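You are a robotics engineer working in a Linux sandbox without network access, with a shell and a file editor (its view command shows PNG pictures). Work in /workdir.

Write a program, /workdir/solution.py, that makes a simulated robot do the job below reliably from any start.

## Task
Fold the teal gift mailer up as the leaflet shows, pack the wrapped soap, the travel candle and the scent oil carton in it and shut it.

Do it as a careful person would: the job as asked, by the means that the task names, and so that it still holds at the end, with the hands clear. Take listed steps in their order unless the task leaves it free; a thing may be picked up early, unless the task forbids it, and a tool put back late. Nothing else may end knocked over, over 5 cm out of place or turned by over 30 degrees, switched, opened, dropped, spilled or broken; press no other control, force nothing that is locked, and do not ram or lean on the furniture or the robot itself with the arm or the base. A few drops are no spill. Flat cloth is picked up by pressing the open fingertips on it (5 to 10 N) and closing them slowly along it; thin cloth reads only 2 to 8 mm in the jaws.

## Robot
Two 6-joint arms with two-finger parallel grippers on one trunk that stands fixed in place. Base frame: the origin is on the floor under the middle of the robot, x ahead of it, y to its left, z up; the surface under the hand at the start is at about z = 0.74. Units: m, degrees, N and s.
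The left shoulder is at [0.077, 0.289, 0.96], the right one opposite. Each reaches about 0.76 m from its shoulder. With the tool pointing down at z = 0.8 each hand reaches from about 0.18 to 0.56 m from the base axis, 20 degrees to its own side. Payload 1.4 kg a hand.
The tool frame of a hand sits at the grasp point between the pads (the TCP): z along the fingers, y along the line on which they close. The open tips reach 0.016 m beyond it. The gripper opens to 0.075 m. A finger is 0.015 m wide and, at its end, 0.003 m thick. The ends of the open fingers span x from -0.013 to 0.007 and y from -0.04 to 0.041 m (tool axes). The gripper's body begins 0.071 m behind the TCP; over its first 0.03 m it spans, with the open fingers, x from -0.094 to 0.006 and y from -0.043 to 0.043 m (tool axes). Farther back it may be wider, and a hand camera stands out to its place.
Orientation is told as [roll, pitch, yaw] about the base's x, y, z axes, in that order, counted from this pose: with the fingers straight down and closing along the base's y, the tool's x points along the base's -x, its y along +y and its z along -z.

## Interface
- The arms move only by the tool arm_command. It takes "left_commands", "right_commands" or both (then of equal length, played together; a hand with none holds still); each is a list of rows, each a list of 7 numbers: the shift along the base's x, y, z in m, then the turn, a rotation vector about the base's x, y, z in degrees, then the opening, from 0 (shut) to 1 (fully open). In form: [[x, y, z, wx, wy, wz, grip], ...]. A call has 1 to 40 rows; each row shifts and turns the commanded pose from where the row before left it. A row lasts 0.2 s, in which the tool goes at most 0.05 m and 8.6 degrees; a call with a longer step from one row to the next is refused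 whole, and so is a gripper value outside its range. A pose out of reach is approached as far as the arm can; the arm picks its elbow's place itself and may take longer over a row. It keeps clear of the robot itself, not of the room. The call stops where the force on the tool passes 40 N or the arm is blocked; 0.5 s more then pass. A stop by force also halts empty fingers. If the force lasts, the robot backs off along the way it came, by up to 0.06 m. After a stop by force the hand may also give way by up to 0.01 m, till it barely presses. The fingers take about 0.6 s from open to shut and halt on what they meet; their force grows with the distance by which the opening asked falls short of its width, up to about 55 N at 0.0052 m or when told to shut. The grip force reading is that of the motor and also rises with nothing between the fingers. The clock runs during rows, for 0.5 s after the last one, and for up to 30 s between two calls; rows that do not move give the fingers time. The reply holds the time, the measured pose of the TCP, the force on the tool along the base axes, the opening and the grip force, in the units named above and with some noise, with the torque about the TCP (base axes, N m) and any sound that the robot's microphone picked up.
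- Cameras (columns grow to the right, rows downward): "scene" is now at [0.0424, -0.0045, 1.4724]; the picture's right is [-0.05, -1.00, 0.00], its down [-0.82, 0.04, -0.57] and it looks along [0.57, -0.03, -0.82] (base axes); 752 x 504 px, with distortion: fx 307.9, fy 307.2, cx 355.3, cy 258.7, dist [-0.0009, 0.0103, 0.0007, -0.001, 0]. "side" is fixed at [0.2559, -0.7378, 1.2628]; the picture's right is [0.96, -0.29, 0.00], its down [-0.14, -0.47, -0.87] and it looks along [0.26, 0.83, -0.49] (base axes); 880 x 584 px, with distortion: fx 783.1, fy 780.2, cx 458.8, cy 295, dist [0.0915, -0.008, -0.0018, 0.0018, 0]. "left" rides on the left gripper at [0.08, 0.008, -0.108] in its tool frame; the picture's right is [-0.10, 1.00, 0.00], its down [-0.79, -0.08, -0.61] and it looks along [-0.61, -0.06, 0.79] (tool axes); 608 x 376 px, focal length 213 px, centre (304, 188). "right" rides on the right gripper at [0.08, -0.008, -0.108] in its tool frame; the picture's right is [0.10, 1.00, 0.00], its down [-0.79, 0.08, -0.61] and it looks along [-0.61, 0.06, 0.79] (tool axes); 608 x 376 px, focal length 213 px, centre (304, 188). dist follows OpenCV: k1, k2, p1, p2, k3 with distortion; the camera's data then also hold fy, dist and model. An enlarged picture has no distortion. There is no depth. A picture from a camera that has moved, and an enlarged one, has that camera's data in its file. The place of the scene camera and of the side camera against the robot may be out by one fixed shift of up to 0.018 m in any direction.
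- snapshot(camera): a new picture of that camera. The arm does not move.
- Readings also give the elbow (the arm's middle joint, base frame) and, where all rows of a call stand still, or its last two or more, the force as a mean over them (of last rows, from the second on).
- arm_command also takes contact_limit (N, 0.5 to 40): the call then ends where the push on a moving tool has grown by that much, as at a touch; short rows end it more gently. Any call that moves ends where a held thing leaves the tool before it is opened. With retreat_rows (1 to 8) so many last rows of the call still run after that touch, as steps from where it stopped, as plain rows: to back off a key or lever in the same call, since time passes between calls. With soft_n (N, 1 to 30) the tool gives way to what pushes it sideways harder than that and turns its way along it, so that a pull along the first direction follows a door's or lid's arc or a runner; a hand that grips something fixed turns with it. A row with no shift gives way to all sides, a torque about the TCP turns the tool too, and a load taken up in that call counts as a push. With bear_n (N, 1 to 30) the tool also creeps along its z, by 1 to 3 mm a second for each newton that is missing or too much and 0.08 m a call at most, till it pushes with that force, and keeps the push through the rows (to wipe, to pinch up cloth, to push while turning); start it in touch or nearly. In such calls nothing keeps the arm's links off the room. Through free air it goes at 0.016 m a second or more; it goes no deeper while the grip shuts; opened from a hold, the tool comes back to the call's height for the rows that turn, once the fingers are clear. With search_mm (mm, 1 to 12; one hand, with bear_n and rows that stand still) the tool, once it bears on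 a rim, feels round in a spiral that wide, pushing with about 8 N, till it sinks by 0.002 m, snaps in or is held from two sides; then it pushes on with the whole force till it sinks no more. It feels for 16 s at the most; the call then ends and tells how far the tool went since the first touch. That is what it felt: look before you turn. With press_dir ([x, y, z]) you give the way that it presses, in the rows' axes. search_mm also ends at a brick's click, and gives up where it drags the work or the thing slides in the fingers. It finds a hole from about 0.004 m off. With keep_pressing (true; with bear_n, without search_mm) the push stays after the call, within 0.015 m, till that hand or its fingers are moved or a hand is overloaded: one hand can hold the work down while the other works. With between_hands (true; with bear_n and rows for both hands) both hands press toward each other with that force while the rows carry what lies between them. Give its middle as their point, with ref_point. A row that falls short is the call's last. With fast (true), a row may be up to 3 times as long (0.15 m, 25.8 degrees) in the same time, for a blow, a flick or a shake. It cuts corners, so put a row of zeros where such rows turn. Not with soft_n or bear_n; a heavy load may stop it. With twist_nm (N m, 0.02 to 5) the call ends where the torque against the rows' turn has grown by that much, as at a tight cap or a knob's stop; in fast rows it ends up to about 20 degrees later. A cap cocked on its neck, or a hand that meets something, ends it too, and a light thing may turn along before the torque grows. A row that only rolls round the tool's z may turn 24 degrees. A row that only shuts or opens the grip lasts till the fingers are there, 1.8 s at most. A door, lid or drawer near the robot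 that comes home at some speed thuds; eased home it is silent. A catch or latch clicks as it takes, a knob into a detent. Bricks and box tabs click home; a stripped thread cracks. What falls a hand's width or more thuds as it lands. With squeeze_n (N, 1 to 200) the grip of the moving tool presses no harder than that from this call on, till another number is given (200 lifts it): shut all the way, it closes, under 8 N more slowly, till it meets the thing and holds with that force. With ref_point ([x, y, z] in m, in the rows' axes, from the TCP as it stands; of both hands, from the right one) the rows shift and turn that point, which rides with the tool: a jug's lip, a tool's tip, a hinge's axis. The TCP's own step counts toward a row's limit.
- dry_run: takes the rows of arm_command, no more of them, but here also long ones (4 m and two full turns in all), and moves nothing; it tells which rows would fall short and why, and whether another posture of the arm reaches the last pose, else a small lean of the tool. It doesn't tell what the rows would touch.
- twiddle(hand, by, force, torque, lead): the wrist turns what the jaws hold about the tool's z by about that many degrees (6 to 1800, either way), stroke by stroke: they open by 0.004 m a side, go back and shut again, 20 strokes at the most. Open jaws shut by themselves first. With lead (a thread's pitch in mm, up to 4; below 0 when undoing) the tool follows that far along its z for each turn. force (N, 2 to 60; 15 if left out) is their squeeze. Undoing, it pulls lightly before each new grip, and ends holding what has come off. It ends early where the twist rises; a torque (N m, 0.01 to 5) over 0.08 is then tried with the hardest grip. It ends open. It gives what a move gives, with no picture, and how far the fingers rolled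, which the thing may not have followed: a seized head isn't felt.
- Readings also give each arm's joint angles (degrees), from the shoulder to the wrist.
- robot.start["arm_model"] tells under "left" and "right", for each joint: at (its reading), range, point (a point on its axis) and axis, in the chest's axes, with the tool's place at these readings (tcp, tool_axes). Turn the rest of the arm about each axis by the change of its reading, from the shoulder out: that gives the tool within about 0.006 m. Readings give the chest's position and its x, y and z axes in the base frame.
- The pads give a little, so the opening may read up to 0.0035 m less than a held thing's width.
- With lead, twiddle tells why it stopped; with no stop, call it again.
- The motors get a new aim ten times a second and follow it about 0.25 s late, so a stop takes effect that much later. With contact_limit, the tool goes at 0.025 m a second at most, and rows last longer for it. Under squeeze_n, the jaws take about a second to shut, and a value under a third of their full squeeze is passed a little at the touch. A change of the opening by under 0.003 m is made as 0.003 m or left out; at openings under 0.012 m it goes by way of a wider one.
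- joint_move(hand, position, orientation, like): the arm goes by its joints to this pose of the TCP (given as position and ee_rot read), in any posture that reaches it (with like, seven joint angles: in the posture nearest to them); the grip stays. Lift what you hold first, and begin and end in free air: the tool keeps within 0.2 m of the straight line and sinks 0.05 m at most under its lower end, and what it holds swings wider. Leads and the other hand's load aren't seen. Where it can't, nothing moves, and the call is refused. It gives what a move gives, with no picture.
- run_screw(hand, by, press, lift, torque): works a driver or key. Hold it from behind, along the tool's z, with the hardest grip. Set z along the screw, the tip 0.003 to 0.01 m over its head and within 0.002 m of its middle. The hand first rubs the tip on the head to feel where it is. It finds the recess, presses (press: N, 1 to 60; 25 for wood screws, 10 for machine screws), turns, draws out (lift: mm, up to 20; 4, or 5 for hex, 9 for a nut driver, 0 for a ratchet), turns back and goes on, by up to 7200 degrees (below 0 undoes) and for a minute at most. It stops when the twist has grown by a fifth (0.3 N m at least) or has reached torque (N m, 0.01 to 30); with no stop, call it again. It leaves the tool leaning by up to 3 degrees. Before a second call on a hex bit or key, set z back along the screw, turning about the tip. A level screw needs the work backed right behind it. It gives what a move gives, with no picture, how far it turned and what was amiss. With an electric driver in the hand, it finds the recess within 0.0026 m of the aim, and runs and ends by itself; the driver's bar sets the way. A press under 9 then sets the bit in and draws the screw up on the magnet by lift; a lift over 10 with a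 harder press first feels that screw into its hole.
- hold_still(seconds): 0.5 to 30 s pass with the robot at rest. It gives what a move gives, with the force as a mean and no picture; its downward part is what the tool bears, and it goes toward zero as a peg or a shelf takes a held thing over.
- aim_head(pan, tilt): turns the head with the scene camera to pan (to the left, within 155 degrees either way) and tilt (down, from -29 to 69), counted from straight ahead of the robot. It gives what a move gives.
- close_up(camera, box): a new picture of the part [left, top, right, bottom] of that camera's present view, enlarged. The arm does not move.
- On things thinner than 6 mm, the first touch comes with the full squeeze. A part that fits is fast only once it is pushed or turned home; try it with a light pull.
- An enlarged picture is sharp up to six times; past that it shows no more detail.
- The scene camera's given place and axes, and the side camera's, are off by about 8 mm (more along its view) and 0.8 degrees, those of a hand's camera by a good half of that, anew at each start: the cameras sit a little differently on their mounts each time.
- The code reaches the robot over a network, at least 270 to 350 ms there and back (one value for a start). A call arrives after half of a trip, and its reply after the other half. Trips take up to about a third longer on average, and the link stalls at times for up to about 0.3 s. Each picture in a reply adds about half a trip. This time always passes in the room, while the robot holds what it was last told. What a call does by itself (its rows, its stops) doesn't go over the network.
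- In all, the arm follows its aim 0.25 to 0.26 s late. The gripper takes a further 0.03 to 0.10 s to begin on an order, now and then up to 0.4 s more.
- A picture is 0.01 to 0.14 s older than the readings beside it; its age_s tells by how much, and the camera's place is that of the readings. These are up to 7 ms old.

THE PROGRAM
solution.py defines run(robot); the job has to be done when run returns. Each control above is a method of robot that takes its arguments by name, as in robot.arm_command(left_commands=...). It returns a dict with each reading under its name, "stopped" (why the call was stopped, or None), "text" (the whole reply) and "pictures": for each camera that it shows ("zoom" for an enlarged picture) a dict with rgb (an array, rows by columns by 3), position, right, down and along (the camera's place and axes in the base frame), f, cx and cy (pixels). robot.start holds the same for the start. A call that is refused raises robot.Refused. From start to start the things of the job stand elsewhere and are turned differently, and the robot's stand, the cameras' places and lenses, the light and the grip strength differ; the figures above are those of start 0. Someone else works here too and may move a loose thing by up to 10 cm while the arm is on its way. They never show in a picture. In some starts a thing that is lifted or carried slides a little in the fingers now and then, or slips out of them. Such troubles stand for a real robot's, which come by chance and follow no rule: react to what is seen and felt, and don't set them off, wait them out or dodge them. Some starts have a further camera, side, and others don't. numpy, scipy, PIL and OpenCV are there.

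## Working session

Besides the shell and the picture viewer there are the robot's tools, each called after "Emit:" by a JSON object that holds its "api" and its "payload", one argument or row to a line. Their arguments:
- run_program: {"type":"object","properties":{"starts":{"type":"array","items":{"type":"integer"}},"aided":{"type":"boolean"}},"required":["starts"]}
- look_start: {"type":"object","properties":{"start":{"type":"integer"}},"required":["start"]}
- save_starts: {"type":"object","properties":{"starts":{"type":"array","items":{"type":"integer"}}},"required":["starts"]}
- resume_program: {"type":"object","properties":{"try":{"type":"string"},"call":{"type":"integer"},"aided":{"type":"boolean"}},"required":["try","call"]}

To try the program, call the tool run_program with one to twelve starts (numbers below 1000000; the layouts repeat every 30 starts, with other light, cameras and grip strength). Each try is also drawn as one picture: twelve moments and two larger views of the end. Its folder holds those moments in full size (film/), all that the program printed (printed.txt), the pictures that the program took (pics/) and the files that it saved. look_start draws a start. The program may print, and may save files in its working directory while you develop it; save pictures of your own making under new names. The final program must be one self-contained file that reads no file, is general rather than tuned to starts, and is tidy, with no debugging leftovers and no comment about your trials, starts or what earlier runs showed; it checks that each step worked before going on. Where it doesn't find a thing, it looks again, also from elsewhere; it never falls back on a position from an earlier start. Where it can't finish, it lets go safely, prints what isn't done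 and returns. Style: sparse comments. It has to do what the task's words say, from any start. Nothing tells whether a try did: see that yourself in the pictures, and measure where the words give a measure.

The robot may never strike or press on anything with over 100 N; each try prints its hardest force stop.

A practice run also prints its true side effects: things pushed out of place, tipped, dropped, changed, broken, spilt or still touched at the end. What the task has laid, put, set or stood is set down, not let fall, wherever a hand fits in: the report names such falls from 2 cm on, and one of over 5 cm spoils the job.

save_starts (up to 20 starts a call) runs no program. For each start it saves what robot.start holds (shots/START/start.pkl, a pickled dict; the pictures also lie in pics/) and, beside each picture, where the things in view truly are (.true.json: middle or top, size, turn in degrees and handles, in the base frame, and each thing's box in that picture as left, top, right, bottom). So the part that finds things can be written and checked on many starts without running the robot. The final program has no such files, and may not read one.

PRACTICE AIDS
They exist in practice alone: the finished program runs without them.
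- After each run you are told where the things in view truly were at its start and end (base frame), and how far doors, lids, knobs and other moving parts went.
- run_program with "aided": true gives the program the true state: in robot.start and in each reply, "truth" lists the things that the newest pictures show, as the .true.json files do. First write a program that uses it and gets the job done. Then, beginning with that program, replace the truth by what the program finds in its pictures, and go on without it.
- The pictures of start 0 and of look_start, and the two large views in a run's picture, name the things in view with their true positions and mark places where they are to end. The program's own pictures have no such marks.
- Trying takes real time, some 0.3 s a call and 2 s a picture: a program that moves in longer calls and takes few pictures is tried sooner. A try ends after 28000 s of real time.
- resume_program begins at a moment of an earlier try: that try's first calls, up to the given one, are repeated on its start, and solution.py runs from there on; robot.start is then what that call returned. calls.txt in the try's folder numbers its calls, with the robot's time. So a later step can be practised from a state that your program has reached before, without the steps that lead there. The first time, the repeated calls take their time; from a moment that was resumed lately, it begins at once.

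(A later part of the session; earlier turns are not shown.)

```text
truly, at the end (base frame, m): teal gift mailer middle [0.419, 0.099, 0.741], turned -88.0 degrees; wrapped soap middle [0.422, 0.055, 0.753], turned 1.0 degrees; teal gift mailer inside top [0.423, 0.099, 0.743], turned -88.0 degrees; travel candle middle [0.434, 0.113, 0.755], turned -44.0 degrees; scent oil carton middle [0.419, 0.157, 0.755], turned 6.0 degrees; gift goods board middle [0.419, -0.179, 0.744], turned -29.0 degrees; teal gift mailer left front ear middle [0.385, 0.188, 0.768], turned to 89.5 degrees (shut 90.0, open 0.0); teal gift mailer left wall top middle [0.416, 0.189, 0.797], turned to 90.0 degrees (shut 90.0, open 0.0); teal gift mailer left outer wall middle [0.416, 0.192, 0.769], turned to 89.5 degrees (shut 90.0, open 0.0); teal gift mailer left inner wall middle [0.416, 0.185, 0.77], turned to 89.3 degrees (shut 90.0, open 0.0); teal gift mailer left lid wing middle [0.417, 0.178, 0.774], turned to 97.1 degrees (shut 90.0, open 0.0); teal gift mailer left back ear middle [0.446, 0.19, 0.767], turned to 89.5 degrees (shut 90.0, open 0.0); teal gift mailer front wall middle [0.364, 0.097, 0.769], turned to 89.3 degrees (shut 90.0, open 0.0); teal gift mailer tuck flap middle [0.368, 0.097, 0.768], turned to 88.0 degrees (shut 90.0, open 0.0); teal gift mailer lid middle [0.419, 0.099, 0.794], turned to 91.5 degrees (shut 90.0, open 0.0)
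truly, parts that move: teal gift mailer right front ear turns from 90 (shut) to 0 (open) degrees: -0 at the start, -31.9 to 163.6 on the way, 89.5 at the end; teal gift mailer right outer wall turns from 90 (shut) to 0 (open) degrees: -0 at the start, -0.1 to 90.5 on the way, 89.5 at the end; teal gift mailer right wall top turns from 90 (shut) to 0 (open) degrees: 0 at the start, -0.1 to 93.4 on the way, 90.9 at the end; teal gift mailer right inner wall turns from 90 (shut) to 0 (open) degrees: 0 at the start, 0 to 107.6 on the way, 88.4 at the end; teal gift mailer front wall turns from 90 (shut) to 0 (open) degrees: 0 at the start, 0 to 148.7 on the way, 89.3 at the end; teal gift mailer right back ear turns from 90 (shut) to 0 (open) degrees: 0 at the start, -25.4 to 163.5 on the way, 89.5 at the end; teal gift mailer back wall turns from 90 (shut) to 0 (open) degrees: -0 at the start, -0.1 to 148.3 on the way, 91 at the end; teal gift mailer right lid wing turns from 90 (shut) to 0 (open) degrees: 0 at the start, 0 to 172 on the way, 90.6 at the end
The mailer is folded, packed and shut.

start 295: the program ran to its end; ended at 1127 s after 479 calls; force stops 0; side effects: none; picture: runs/119_start295/film.png
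truly, at the start (base frame, m): teal gift mailer middle [0.447, 0.223, 0.741], turned -99.0 degrees; wrapped soap middle [0.528, -0.04, 0.759], turned -153.0 degrees; teal gift mailer inside top [0.451, 0.222, 0.743], turned -99.0 degrees; travel candle middle [0.562, -0.124, 0.761], turned -156.0 degrees; scent oil carton middle [0.603, -0.198, 0.761], turned -161.0 degrees; teal gift mailer right front ear middle [0.351, 0.123, 0.741], turned to -0.0 degrees (shut 90.0, open 0.0); teal gift mailer front wall middle [0.367, 0.235, 0.741], turned to 0.0 degrees (shut 90.0, open 0.0); teal gift mailer right outer wall middle [0.429, 0.103, 0.741], turned to -0.0 degrees (shut 90.0, open 0.0); teal gift mailer right wall top middle [0.425, 0.073, 0.741], turned to 0.0 degrees (shut 90.0, open 0.0); teal gift mailer left front ear middle [0.385, 0.347, 0.741], turned to -0.0 degrees (shut 90.0, open 0.0); teal gift mailer right inner wall middle [0.42, 0.043, 0.741], turned to 0.0 degrees (shut 90.0, open 0.0); teal gift mailer left outer wall middle [0.465, 0.343, 0.741], turned to -0.0 degrees (shut 90.0, open 0.0); teal gift mailer right back ear middle [0.51, 0.099, 0.741], turned to 0.0 degrees (shut 90.0, open 0.0); teal gift mailer back wall middle [0.528, 0.211, 0.741], turned to -0.0 degrees (shut 90.0, open 0.0); teal gift mailer left wall top middle [0.47, 0.373, 0.741], turned to 0.0 degrees (shut 90.0, open 0.0); teal gift mailer left inner wall middle [0.474, 0.403, 0.741], turned to 0.0 degrees (shut 90.0, open 0.0)
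truly, at the end (base frame, m): teal gift mailer middle [0.422, 0.119, 0.741], turned -89.0 degrees; wrapped soap middle [0.423, 0.069, 0.753], turned 179.0 degrees; teal gift mailer inside top [0.426, 0.119, 0.743], turned -89.0 degrees; travel candle middle [0.439, 0.131, 0.755], turned -173.0 degrees; scent oil carton middle [0.425, 0.173, 0.755], turned -177.0 degrees; teal gift mailer left front ear middle [0.389, 0.209, 0.768], turned to 89.5 degrees (shut 90.0, open 0.0); teal gift mailer left wall top middle [0.42, 0.21, 0.796], turned to 93.2 degrees (shut 90.0, open 0.0); teal gift mailer left outer wall middle [0.42, 0.213, 0.769], turned to 89.5 degrees (shut 90.0, open 0.0); teal gift mailer left inner wall middle [0.42, 0.206, 0.769], turned to 86.1 degrees (shut 90.0, open 0.0); teal gift mailer left lid wing middle [0.421, 0.201, 0.774], turned to 90.4 degrees (shut 90.0, open 0.0); teal gift mailer left back ear middle [0.45, 0.21, 0.767], turned to 89.5 degrees (shut 90.0, open 0.0); teal gift mailer front wall middle [0.367, 0.118, 0.769], turned to 89.1 degrees (shut 90.0, open 0.0); teal gift mailer tuck flap middle [0.37, 0.118, 0.768], turned to 88.3 degrees (shut 90.0, open 0.0); teal gift mailer lid middle [0.422, 0.119, 0.794], turned to 91.2 degrees (shut 90.0, open 0.0); teal gift mailer back wall middle [0.475, 0.12, 0.769], turned to 91.3 degrees (shut 90.0, open 0.0)
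truly, parts that move: teal gift mailer right front ear turns from 90 (shut) to 0 (open) degrees: -0 at the start, -33.9 to 163 on the way, 89.5 at the end; teal gift mailer front wall turns from 90 (shut) to 0 (open) degrees: 0 at the start, 0 to 149.1 on the way, 89.1 at the end; teal gift mailer right outer wall turns from 90 (shut) to 0 (open) degrees: -0 at the start, -0.1 to 90.7 on the way, 89.5 at the end; teal gift mailer right wall top turns from 90 (shut) to 0 (open) degrees: 0 at the start, -0.6 to 90.1 on the way, 86.3 at the end; teal gift mailer left front ear turns from 90 (shut) to 0 (open) degrees: -0 at the start, -33.9 to 151.9 on the way, 89.5 at the end; teal gift mailer right inner wall turns from 90 (shut) to 0 (open) degrees: 0 at the start, 0 to 110.3 on the way, 92.9 at the end; teal gift mailer left outer wall turns from 90 (shut) to 0 (open) degrees: -0 at the start, -0.2 to 90.5 on the way, 89.5 at the end; teal gift mailer right back ear turns from 90 (shut) to 0 (open) degrees: 0 at the start, -23.7 to 162.4 on the way, 89.5 at the end
The mailer is folded, packed and shut.

start 296: the program ran to its end; ended at 1149 s after 516 calls; force stops 2, the hardest at 76 N; side effects: none; picture: runs/119_start296/film.png
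truly, at the start (base frame, m): teal gift mailer middle [0.334, 0.128, 0.741], turned -126.0 degrees; wrapped soap middle [0.279, -0.395, 0.759], turned 5.0 degrees; teal gift mailer inside top [0.337, 0.126, 0.743], turned -126.0 degrees; travel candle middle [0.28, -0.305, 0.761], turned 2.0 degrees; scent oil carton middle [0.27, -0.22, 0.761], turned -3.0 degrees; teal gift mailer right outer wall middle [0.263, 0.03, 0.741], turned to -0.0 degrees (shut 90.0, open 0.0); teal gift mailer right wall top middle [0.245, 0.005, 0.741], turned to 0.0 degrees (shut 90.0, open 0.0); teal gift mailer right inner wall middle [0.227, -0.019, 0.741], turned to 0.0 degrees (shut 90.0, open 0.0); teal gift mailer right back ear middle [0.332, -0.011, 0.741], turned to 0.0 degrees (shut 90.0, open 0.0); gift goods board middle [0.276, -0.305, 0.744], turned 2.0 degrees; teal gift mailer right front ear middle [0.202, 0.083, 0.741], turned to -0.0 degrees (shut 90.0, open 0.0); teal gift mailer back wall middle [0.4, 0.081, 0.741], turned to -0.0 degrees (shut 90.0, open 0.0); teal gift mailer right lid wing middle [0.406, -0.049, 0.741], turned to 0.0 degrees (shut 90.0, open 0.0); teal gift mailer front wall middle [0.268, 0.176, 0.741], turned to 0.0 degrees (shut 90.0, open 0.0); teal gift mailer lid middle [0.465, 0.034, 0.741], turned to -0.0 degrees (shut 90.0, open 0.0); teal gift mailer left outer wall middle [0.405, 0.226, 0.741], turned to -0.0 degrees (shut 90.0, open 0.0)
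truly, at the end (base frame, m): teal gift mailer middle [0.415, 0.081, 0.741], turned -89.0 degrees; wrapped soap middle [0.42, 0.041, 0.753], turned 2.0 degrees; teal gift mailer inside top [0.419, 0.081, 0.743], turned -89.0 degrees; travel candle middle [0.427, 0.096, 0.755], turned -54.0 degrees; scent oil carton middle [0.41, 0.139, 0.755], turned 4.0 degrees; gift goods board middle [0.276, -0.305, 0.744], turned 2.0 degrees; teal gift mailer left front ear middle [0.382, 0.17, 0.768], turned to 89.5 degrees (shut 90.0, open 0.0); teal gift mailer left wall top middle [0.413, 0.171, 0.796], turned to 93.3 degrees (shut 90.0, open 0.0); teal gift mailer left outer wall middle [0.413, 0.174, 0.769], turned to 89.5 degrees (shut 90.0, open 0.0); teal gift mailer left inner wall middle [0.413, 0.167, 0.769], turned to 85.9 degrees (shut 90.0, open 0.0); teal gift mailer left lid wing middle [0.414, 0.162, 0.774], turned to 90.9 degrees (shut 90.0, open 0.0); teal gift mailer left back ear middle [0.443, 0.171, 0.767], turned to 89.5 degrees (shut 90.0, open 0.0); teal gift mailer front wall middle [0.361, 0.079, 0.769], turned to 89.2 degrees (shut 90.0, open 0.0); teal gift mailer tuck flap middle [0.364, 0.079, 0.768], turned to 88.3 degrees (shut 90.0, open 0.0); teal gift mailer lid middle [0.415, 0.081, 0.794], turned to 91.2 degrees (shut 90.0, open 0.0)
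truly, parts that move: teal gift mailer right outer wall turns from 90 (shut) to 0 (open) degrees: -0 at the start, -0.1 to 90.5 on the way, 89.5 at the end; teal gift mailer right wall top turns from 90 (shut) to 0 (open) degrees: 0 at the start, 0 to 94.9 on the way, 93.8 at the end; teal gift mailer right inner wall turns from 90 (shut) to 0 (open) degrees: 0 at the start, 0 to 110.8 on the way, 85.5 at the end; teal gift mailer right back ear turns from 90 (shut) to 0 (open) degrees: 0 at the start, -33.7 to 164.5 on the way, 89.5 at the end; teal gift mailer right front ear turns from 90 (shut) to 0 (open) degrees: -0 at the start, -35.8 to 164.4 on the way, 89.5 at the end; teal gift mailer back wall turns from 90 (shut) to 0 (open) degrees: -0 at the start, -0 to 150.7 on the way, 91.3 at the end; teal gift mailer right lid wing turns from 90 (shut) to 0 (open) degrees: 0 at the start, 0 to 172 on the way, 90.6 at the end; teal gift mailer front wall turns from 90 (shut) to 0 (open) degrees: 0 at the start, 0 to 149.5 on the way, 89.2 at the end
The mailer is folded, packed and shut.

start 297: the program ran to its end; ended at 1141 s after 473 calls; force stops 1, the hardest at 40 N; side effects: none; picture: runs/119_start297/film.png
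truly, at the start (base frame, m): teal gift mailer middle [0.414, 0.242, 0.741], turned -69.0 degrees; wrapped soap middle [0.487, -0.105, 0.759], turned -62.0 degrees; teal gift mailer inside top [0.417, 0.243, 0.743], turned -69.0 degrees; travel candle middle [0.57, -0.071, 0.761], turned -65.0 degrees; scent oil carton middle [0.645, -0.029, 0.761], turned -70.0 degrees; teal gift mailer front wall middle [0.338, 0.213, 0.741], turned to 0.0 degrees (shut 90.0, open 0.0); teal gift mailer right front ear middle [0.379, 0.107, 0.741], turned to -0.0 degrees (shut 90.0, open 0.0); teal gift mailer left front ear middle [0.298, 0.319, 0.741], turned to -0.0 degrees (shut 90.0, open 0.0); teal gift mailer right outer wall middle [0.457, 0.129, 0.741], turned to -0.0 degrees (shut 90.0, open 0.0); teal gift mailer right wall top middle [0.468, 0.1, 0.741], turned to 0.0 degrees (shut 90.0, open 0.0); teal gift mailer right inner wall middle [0.479, 0.071, 0.741], turned to 0.0 degrees (shut 90.0, open 0.0); teal gift mailer left outer wall middle [0.371, 0.355, 0.741], turned to -0.0 degrees (shut 90.0, open 0.0); teal gift mailer back wall middle [0.49, 0.271, 0.741], turned to -0.0 degrees (shut 90.0, open 0.0); teal gift mailer right back ear middle [0.529, 0.164, 0.741], turned to 0.0 degrees (shut 90.0, open 0.0); teal gift mailer left wall top middle [0.36, 0.384, 0.741], turned to 0.0 degrees (shut 90.0, open 0.0); teal gift mailer left inner wall middle [0.349, 0.412, 0.741], turned to 0.0 degrees (shut 90.0, open 0.0)
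truly, at the end (base frame, m): teal gift mailer middle [0.424, 0.098, 0.741], turned -87.0 degrees; wrapped soap middle [0.426, 0.055, 0.753], turned -176.0 degrees; teal gift mailer inside top [0.428, 0.099, 0.743], turned -87.0 degrees; travel candle middle [0.442, 0.112, 0.755], turned -87.0 degrees; scent oil carton middle [0.424, 0.154, 0.755], turned -175.0 degrees; teal gift mailer left front ear middle [0.389, 0.187, 0.768], turned to 89.5 degrees (shut 90.0, open 0.0); teal gift mailer left wall top middle [0.42, 0.189, 0.796], turned to 92.7 degrees (shut 90.0, open 0.0); teal gift mailer left outer wall middle [0.42, 0.192, 0.769], turned to 89.5 degrees (shut 90.0, open 0.0); teal gift mailer left inner wall middle [0.42, 0.185, 0.769], turned to 86.6 degrees (shut 90.0, open 0.0); teal gift mailer left lid wing middle [0.42, 0.178, 0.774], turned to 97.5 degrees (shut 90.0, open 0.0); teal gift mailer left back ear middle [0.449, 0.19, 0.767], turned to 89.5 degrees (shut 90.0, open 0.0); teal gift mailer front wall middle [0.369, 0.096, 0.769], turned to 89.1 degrees (shut 90.0, open 0.0); teal gift mailer tuck flap middle [0.372, 0.096, 0.768], turned to 88.4 degrees (shut 90.0, open 0.0); teal gift mailer lid middle [0.424, 0.098, 0.794], turned to 91.2 degrees (shut 90.0, open 0.0)
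truly, parts that move: teal gift mailer front wall turns from 90 (shut) to 0 (open) degrees: 0 at the start, 0 to 151.1 on the way, 89.1 at the end; teal gift mailer right front ear turns from 90 (shut) to 0 (open) degrees: -0 at the start, -41.6 to 170.6 on the way, 89.5 at the end; teal gift mailer left front ear turns from 90 (shut) to 0 (open) degrees: -0 at the start, -41.6 to 151.7 on the way, 89.5 at the end; teal gift mailer right outer wall turns from 90 (shut) to 0 (open) degrees: -0 at the start, -0.1 to 90.6 on the way, 89.5 at the end; teal gift mailer right wall top turns from 90 (shut) to 0 (open) degrees: 0 at the start, -0.1 to 94.9 on the way, 93.7 at the end; teal gift mailer right inner wall turns from 90 (shut) to 0 (open) degrees: 0 at the start, 0 to 110.5 on the way, 85.5 at the end; teal gift mailer left outer wall turns from 90 (shut) to 0 (open) degrees: -0 at the start, -0.3 to 90.5 on the way, 89.5 at the end; teal gift mailer back wall turns from 90 (shut) to 0 (open) degrees: -0 at the start, -0 to 149.4 on the way, 91.3 at the end
The mailer is folded, packed and shut.

start 298: the program ran to its end; ended at 1131 s after 492 calls; force stops 0; side effects: none; picture: runs/119_start298/film.png
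truly, at the start (base frame, m): teal gift mailer middle [0.442, 0.096, 0.741], turned -74.0 degrees; wrapped soap middle [0.471, -0.308, 0.759], turned -39.0 degrees; teal gift mailer inside top [0.445, 0.097, 0.743], turned -74.0 degrees; travel candle middle [0.534, -0.244, 0.761], turned -42.0 degrees; scent oil carton middle [0.586, -0.176, 0.761], turned -47.0 degrees; teal gift mailer front wall middle [0.364, 0.074, 0.741], turned to 0.0 degrees (shut 90.0, open 0.0); teal gift mailer left front ear middle [0.333, 0.183, 0.741], turned to -0.0 degrees (shut 90.0, open 0.0); teal gift mailer left outer wall middle [0.408, 0.212, 0.741], turned to -0.0 degrees (shut 90.0, open 0.0); teal gift mailer left wall top middle [0.399, 0.242, 0.741], turned to 0.0 degrees (shut 90.0, open 0.0); teal gift mailer right front ear middle [0.396, -0.035, 0.741], turned to -0.0 degrees (shut 90.0, open 0.0); teal gift mailer left inner wall middle [0.39, 0.271, 0.741], turned to 0.0 degrees (shut 90.0, open 0.0); teal gift mailer back wall middle [0.52, 0.119, 0.741], turned to -0.0 degrees (shut 90.0, open 0.0); teal gift mailer left back ear middle [0.487, 0.228, 0.741], turned to 0.0 degrees (shut 90.0, open 0.0); teal gift mailer right outer wall middle [0.475, -0.02, 0.741], turned to -0.0 degrees (shut 90.0, open 0.0); teal gift mailer right wall top middle [0.484, -0.049, 0.741], turned to 0.0 degrees (shut 90.0, open 0.0); teal gift mailer right back ear middle [0.55, 0.01, 0.741], turned to 0.0 degrees (shut 90.0, open 0.0)
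truly, at the end (base frame, m): teal gift mailer middle [0.43, 0.095, 0.741], turned -86.0 degrees; wrapped soap middle [0.433, 0.048, 0.753], turned 5.0 degrees; teal gift mailer inside top [0.434, 0.095, 0.743], turned -86.0 degrees; travel candle middle [0.445, 0.106, 0.755], turned -44.0 degrees; scent oil carton middle [0.427, 0.146, 0.755], turned 6.0 degrees; teal gift mailer left front ear middle [0.393, 0.183, 0.768], turned to 89.5 degrees (shut 90.0, open 0.0); teal gift mailer left wall top middle [0.424, 0.185, 0.796], turned to 92.0 degrees (shut 90.0, open 0.0); teal gift mailer left outer wall middle [0.424, 0.188, 0.769], turned to 89.5 degrees (shut 90.0, open 0.0); teal gift mailer left inner wall middle [0.424, 0.181, 0.769], turned to 87.2 degrees (shut 90.0, open 0.0); teal gift mailer left lid wing middle [0.425, 0.175, 0.774], turned to 95.3 degrees (shut 90.0, open 0.0); teal gift mailer left back ear middle [0.454, 0.187, 0.767], turned to 89.5 degrees (shut 90.0, open 0.0); gift goods board middle [0.531, -0.241, 0.744], turned -42.0 degrees; teal gift mailer front wall middle [0.376, 0.091, 0.769], turned to 89.2 degrees (shut 90.0, open 0.0); teal gift mailer tuck flap middle [0.379, 0.091, 0.768], turned to 88.1 degrees (shut 90.0, open 0.0); teal gift mailer lid middle [0.43, 0.095, 0.794], turned to 91.5 degrees (shut 90.0, open 0.0)
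truly, parts that move: teal gift mailer front wall turns from 90 (shut) to 0 (open) degrees: 0 at the start, 0 to 149 on the way, 89.2 at the end; teal gift mailer left front ear turns from 90 (shut) to 0 (open) degrees: -0 at the start, -33.6 to 151.6 on the way, 89.5 at the end; teal gift mailer left outer wall turns from 90 (shut) to 0 (open) degrees: -0 at the start, -0.1 to 90.5 on the way, 89.5 at the end; teal gift mailer left wall top turns from 90 (shut) to 0 (open) degrees: 0 at the start, 0 to 98.3 on the way, 92 at the end; teal gift mailer right front ear turns from 90 (shut) to 0 (open) degrees: -0 at the start, -33.6 to 164.1 on the way, 89.5 at the end; teal gift mailer left inner wall turns from 90 (shut) to 0 (open) degrees: 0 at the start, 0 to 108.4 on the way, 87.2 at the end; teal gift mailer back wall turns from 90 (shut) to 0 (open) degrees: -0 at the start, -0 to 148.1 on the way, 91.1 at the end; teal gift mailer left back ear turns from 90 (shut) to 0 (open) degrees: 0 at the start, -25.3 to 172 on the way, 89.5 at the end
The mailer is folded, packed and shut.

start 299: the program ran to its end; ended at 1099 s after 470 calls; force stops 0; side effects: none; picture: runs/119_start299/film.png
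truly, at the start (base frame, m): teal gift mailer middle [0.396, 0.158, 0.741], turned -119.0 degrees; wrapped soap middle [0.657, -0.16, 0.759], turned 86.0 degrees; teal gift mailer inside top [0.399, 0.156, 0.743], turned -119.0 degrees; travel candle middle [0.568, -0.145, 0.761], turned 83.0 degrees; scent oil carton middle [0.483, -0.142, 0.761], turned 78.0 degrees; teal gift mailer right front ear middle [0.271, 0.097, 0.741], turned to -0.0 degrees (shut 90.0, open 0.0); teal gift mailer right outer wall middle [0.338, 0.052, 0.741], turned to -0.0 degrees (shut 90.0, open 0.0); teal gift mailer front wall middle [0.325, 0.197, 0.741], turned to 0.0 degrees (shut 90.0, open 0.0); teal gift mailer right wall top middle [0.323, 0.025, 0.741], turned to 0.0 degrees (shut 90.0, open 0.0); teal gift mailer right inner wall middle [0.309, -0.002, 0.741], turned to 0.0 degrees (shut 90.0, open 0.0); teal gift mailer right back ear middle [0.412, 0.02, 0.741], turned to 0.0 degrees (shut 90.0, open 0.0); teal gift mailer back wall middle [0.468, 0.119, 0.741], turned to -0.0 degrees (shut 90.0, open 0.0); teal gift mailer left front ear middle [0.38, 0.296, 0.741], turned to -0.0 degrees (shut 90.0, open 0.0); teal gift mailer left outer wall middle [0.454, 0.264, 0.741], turned to -0.0 degrees (shut 90.0, open 0.0); teal gift mailer right lid wing middle [0.49, -0.009, 0.741], turned to 0.0 degrees (shut 90.0, open 0.0); teal gift mailer lid middle [0.538, 0.081, 0.741], turned to -0.0 degrees (shut 90.0, open 0.0)
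truly, at the end (base frame, m): teal gift mailer middle [0.403, 0.068, 0.741], turned -88.0 degrees; wrapped soap middle [0.394, 0.022, 0.753], turned 3.0 degrees; teal gift mailer inside top [0.407, 0.068, 0.743], turned -88.0 degrees; travel candle middle [0.419, 0.079, 0.755], turned 69.0 degrees; scent oil carton middle [0.402, 0.121, 0.755], turned 5.0 degrees; teal gift mailer left front ear middle [0.368, 0.156, 0.768], turned to 89.5 degrees (shut 90.0, open 0.0); teal gift mailer left wall top middle [0.399, 0.158, 0.796], turned to 93.0 degrees (shut 90.0, open 0.0); teal gift mailer left outer wall middle [0.399, 0.161, 0.769], turned to 89.5 degrees (shut 90.0, open 0.0); teal gift mailer left inner wall middle [0.399, 0.154, 0.769], turned to 86.2 degrees (shut 90.0, open 0.0); teal gift mailer left lid wing middle [0.399, 0.149, 0.774], turned to 90.0 degrees (shut 90.0, open 0.0); teal gift mailer left back ear middle [0.428, 0.159, 0.767], turned to 89.5 degrees (shut 90.0, open 0.0); teal gift mailer front wall middle [0.348, 0.065, 0.769], turned to 89.1 degrees (shut 90.0, open 0.0); teal gift mailer tuck flap middle [0.351, 0.065, 0.768], turned to 88.3 degrees (shut 90.0, open 0.0); teal gift mailer right front ear middle [0.376, -0.024, 0.768], turned to 89.5 degrees (shut 90.0, open 0.0); teal gift mailer right wall top middle [0.406, -0.023, 0.797], turned to 86.5 degrees (shut 90.0, open 0.0)
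truly, parts that move: teal gift mailer right front ear turns from 90 (shut) to 0 (open) degrees: -0 at the start, -34.8 to 168.3 on the way, 89.5 at the end; teal gift mailer right outer wall turns from 90 (shut) to 0 (open) degrees: -0 at the start, -0.1 to 90.8 on the way, 89.5 at the end; teal gift mailer front wall turns from 90 (shut) to 0 (open) degrees: 0 at the start, 0 to 149.4 on the way, 89.1 at the end; teal gift mailer right wall top turns from 90 (shut) to 0 (open) degrees: 0 at the start, -0.3 to 90.8 on the way, 86.5 at the end; teal gift mailer right inner wall turns from 90 (shut) to 0 (open) degrees: 0 at the start, 0 to 107.2 on the way, 92.7 at the end; teal gift mailer right back ear turns from 90 (shut) to 0 (open) degrees: 0 at the start, -24.4 to 162.3 on the way, 89.5 at the end; teal gift mailer back wall turns from 90 (shut) to 0 (open) degrees: -0 at the start, -0.1 to 147.9 on the way, 91.3 at the end; teal gift mailer left front ear turns from 90 (shut) to 0 (open) degrees: -0 at the start, -34.8 to 152.1 on the way, 89.5 at the end
The mailer is folded, packed and shut.
```

```bash
cd /workdir && cmp solution.py final_119.py && echo same && ls runs/119_start296 && cat runs/119_start296/printed.txt | head -80 && wc -l runs/119_start296/calls.txt solution.py
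```

```text
same
calls.txt
film
film.png
pics
printed.txt
solution.py
The mailer is folded, packed and shut.
   516 runs/119_start296/calls.txt
  2063 solution.py
  2579 total
```

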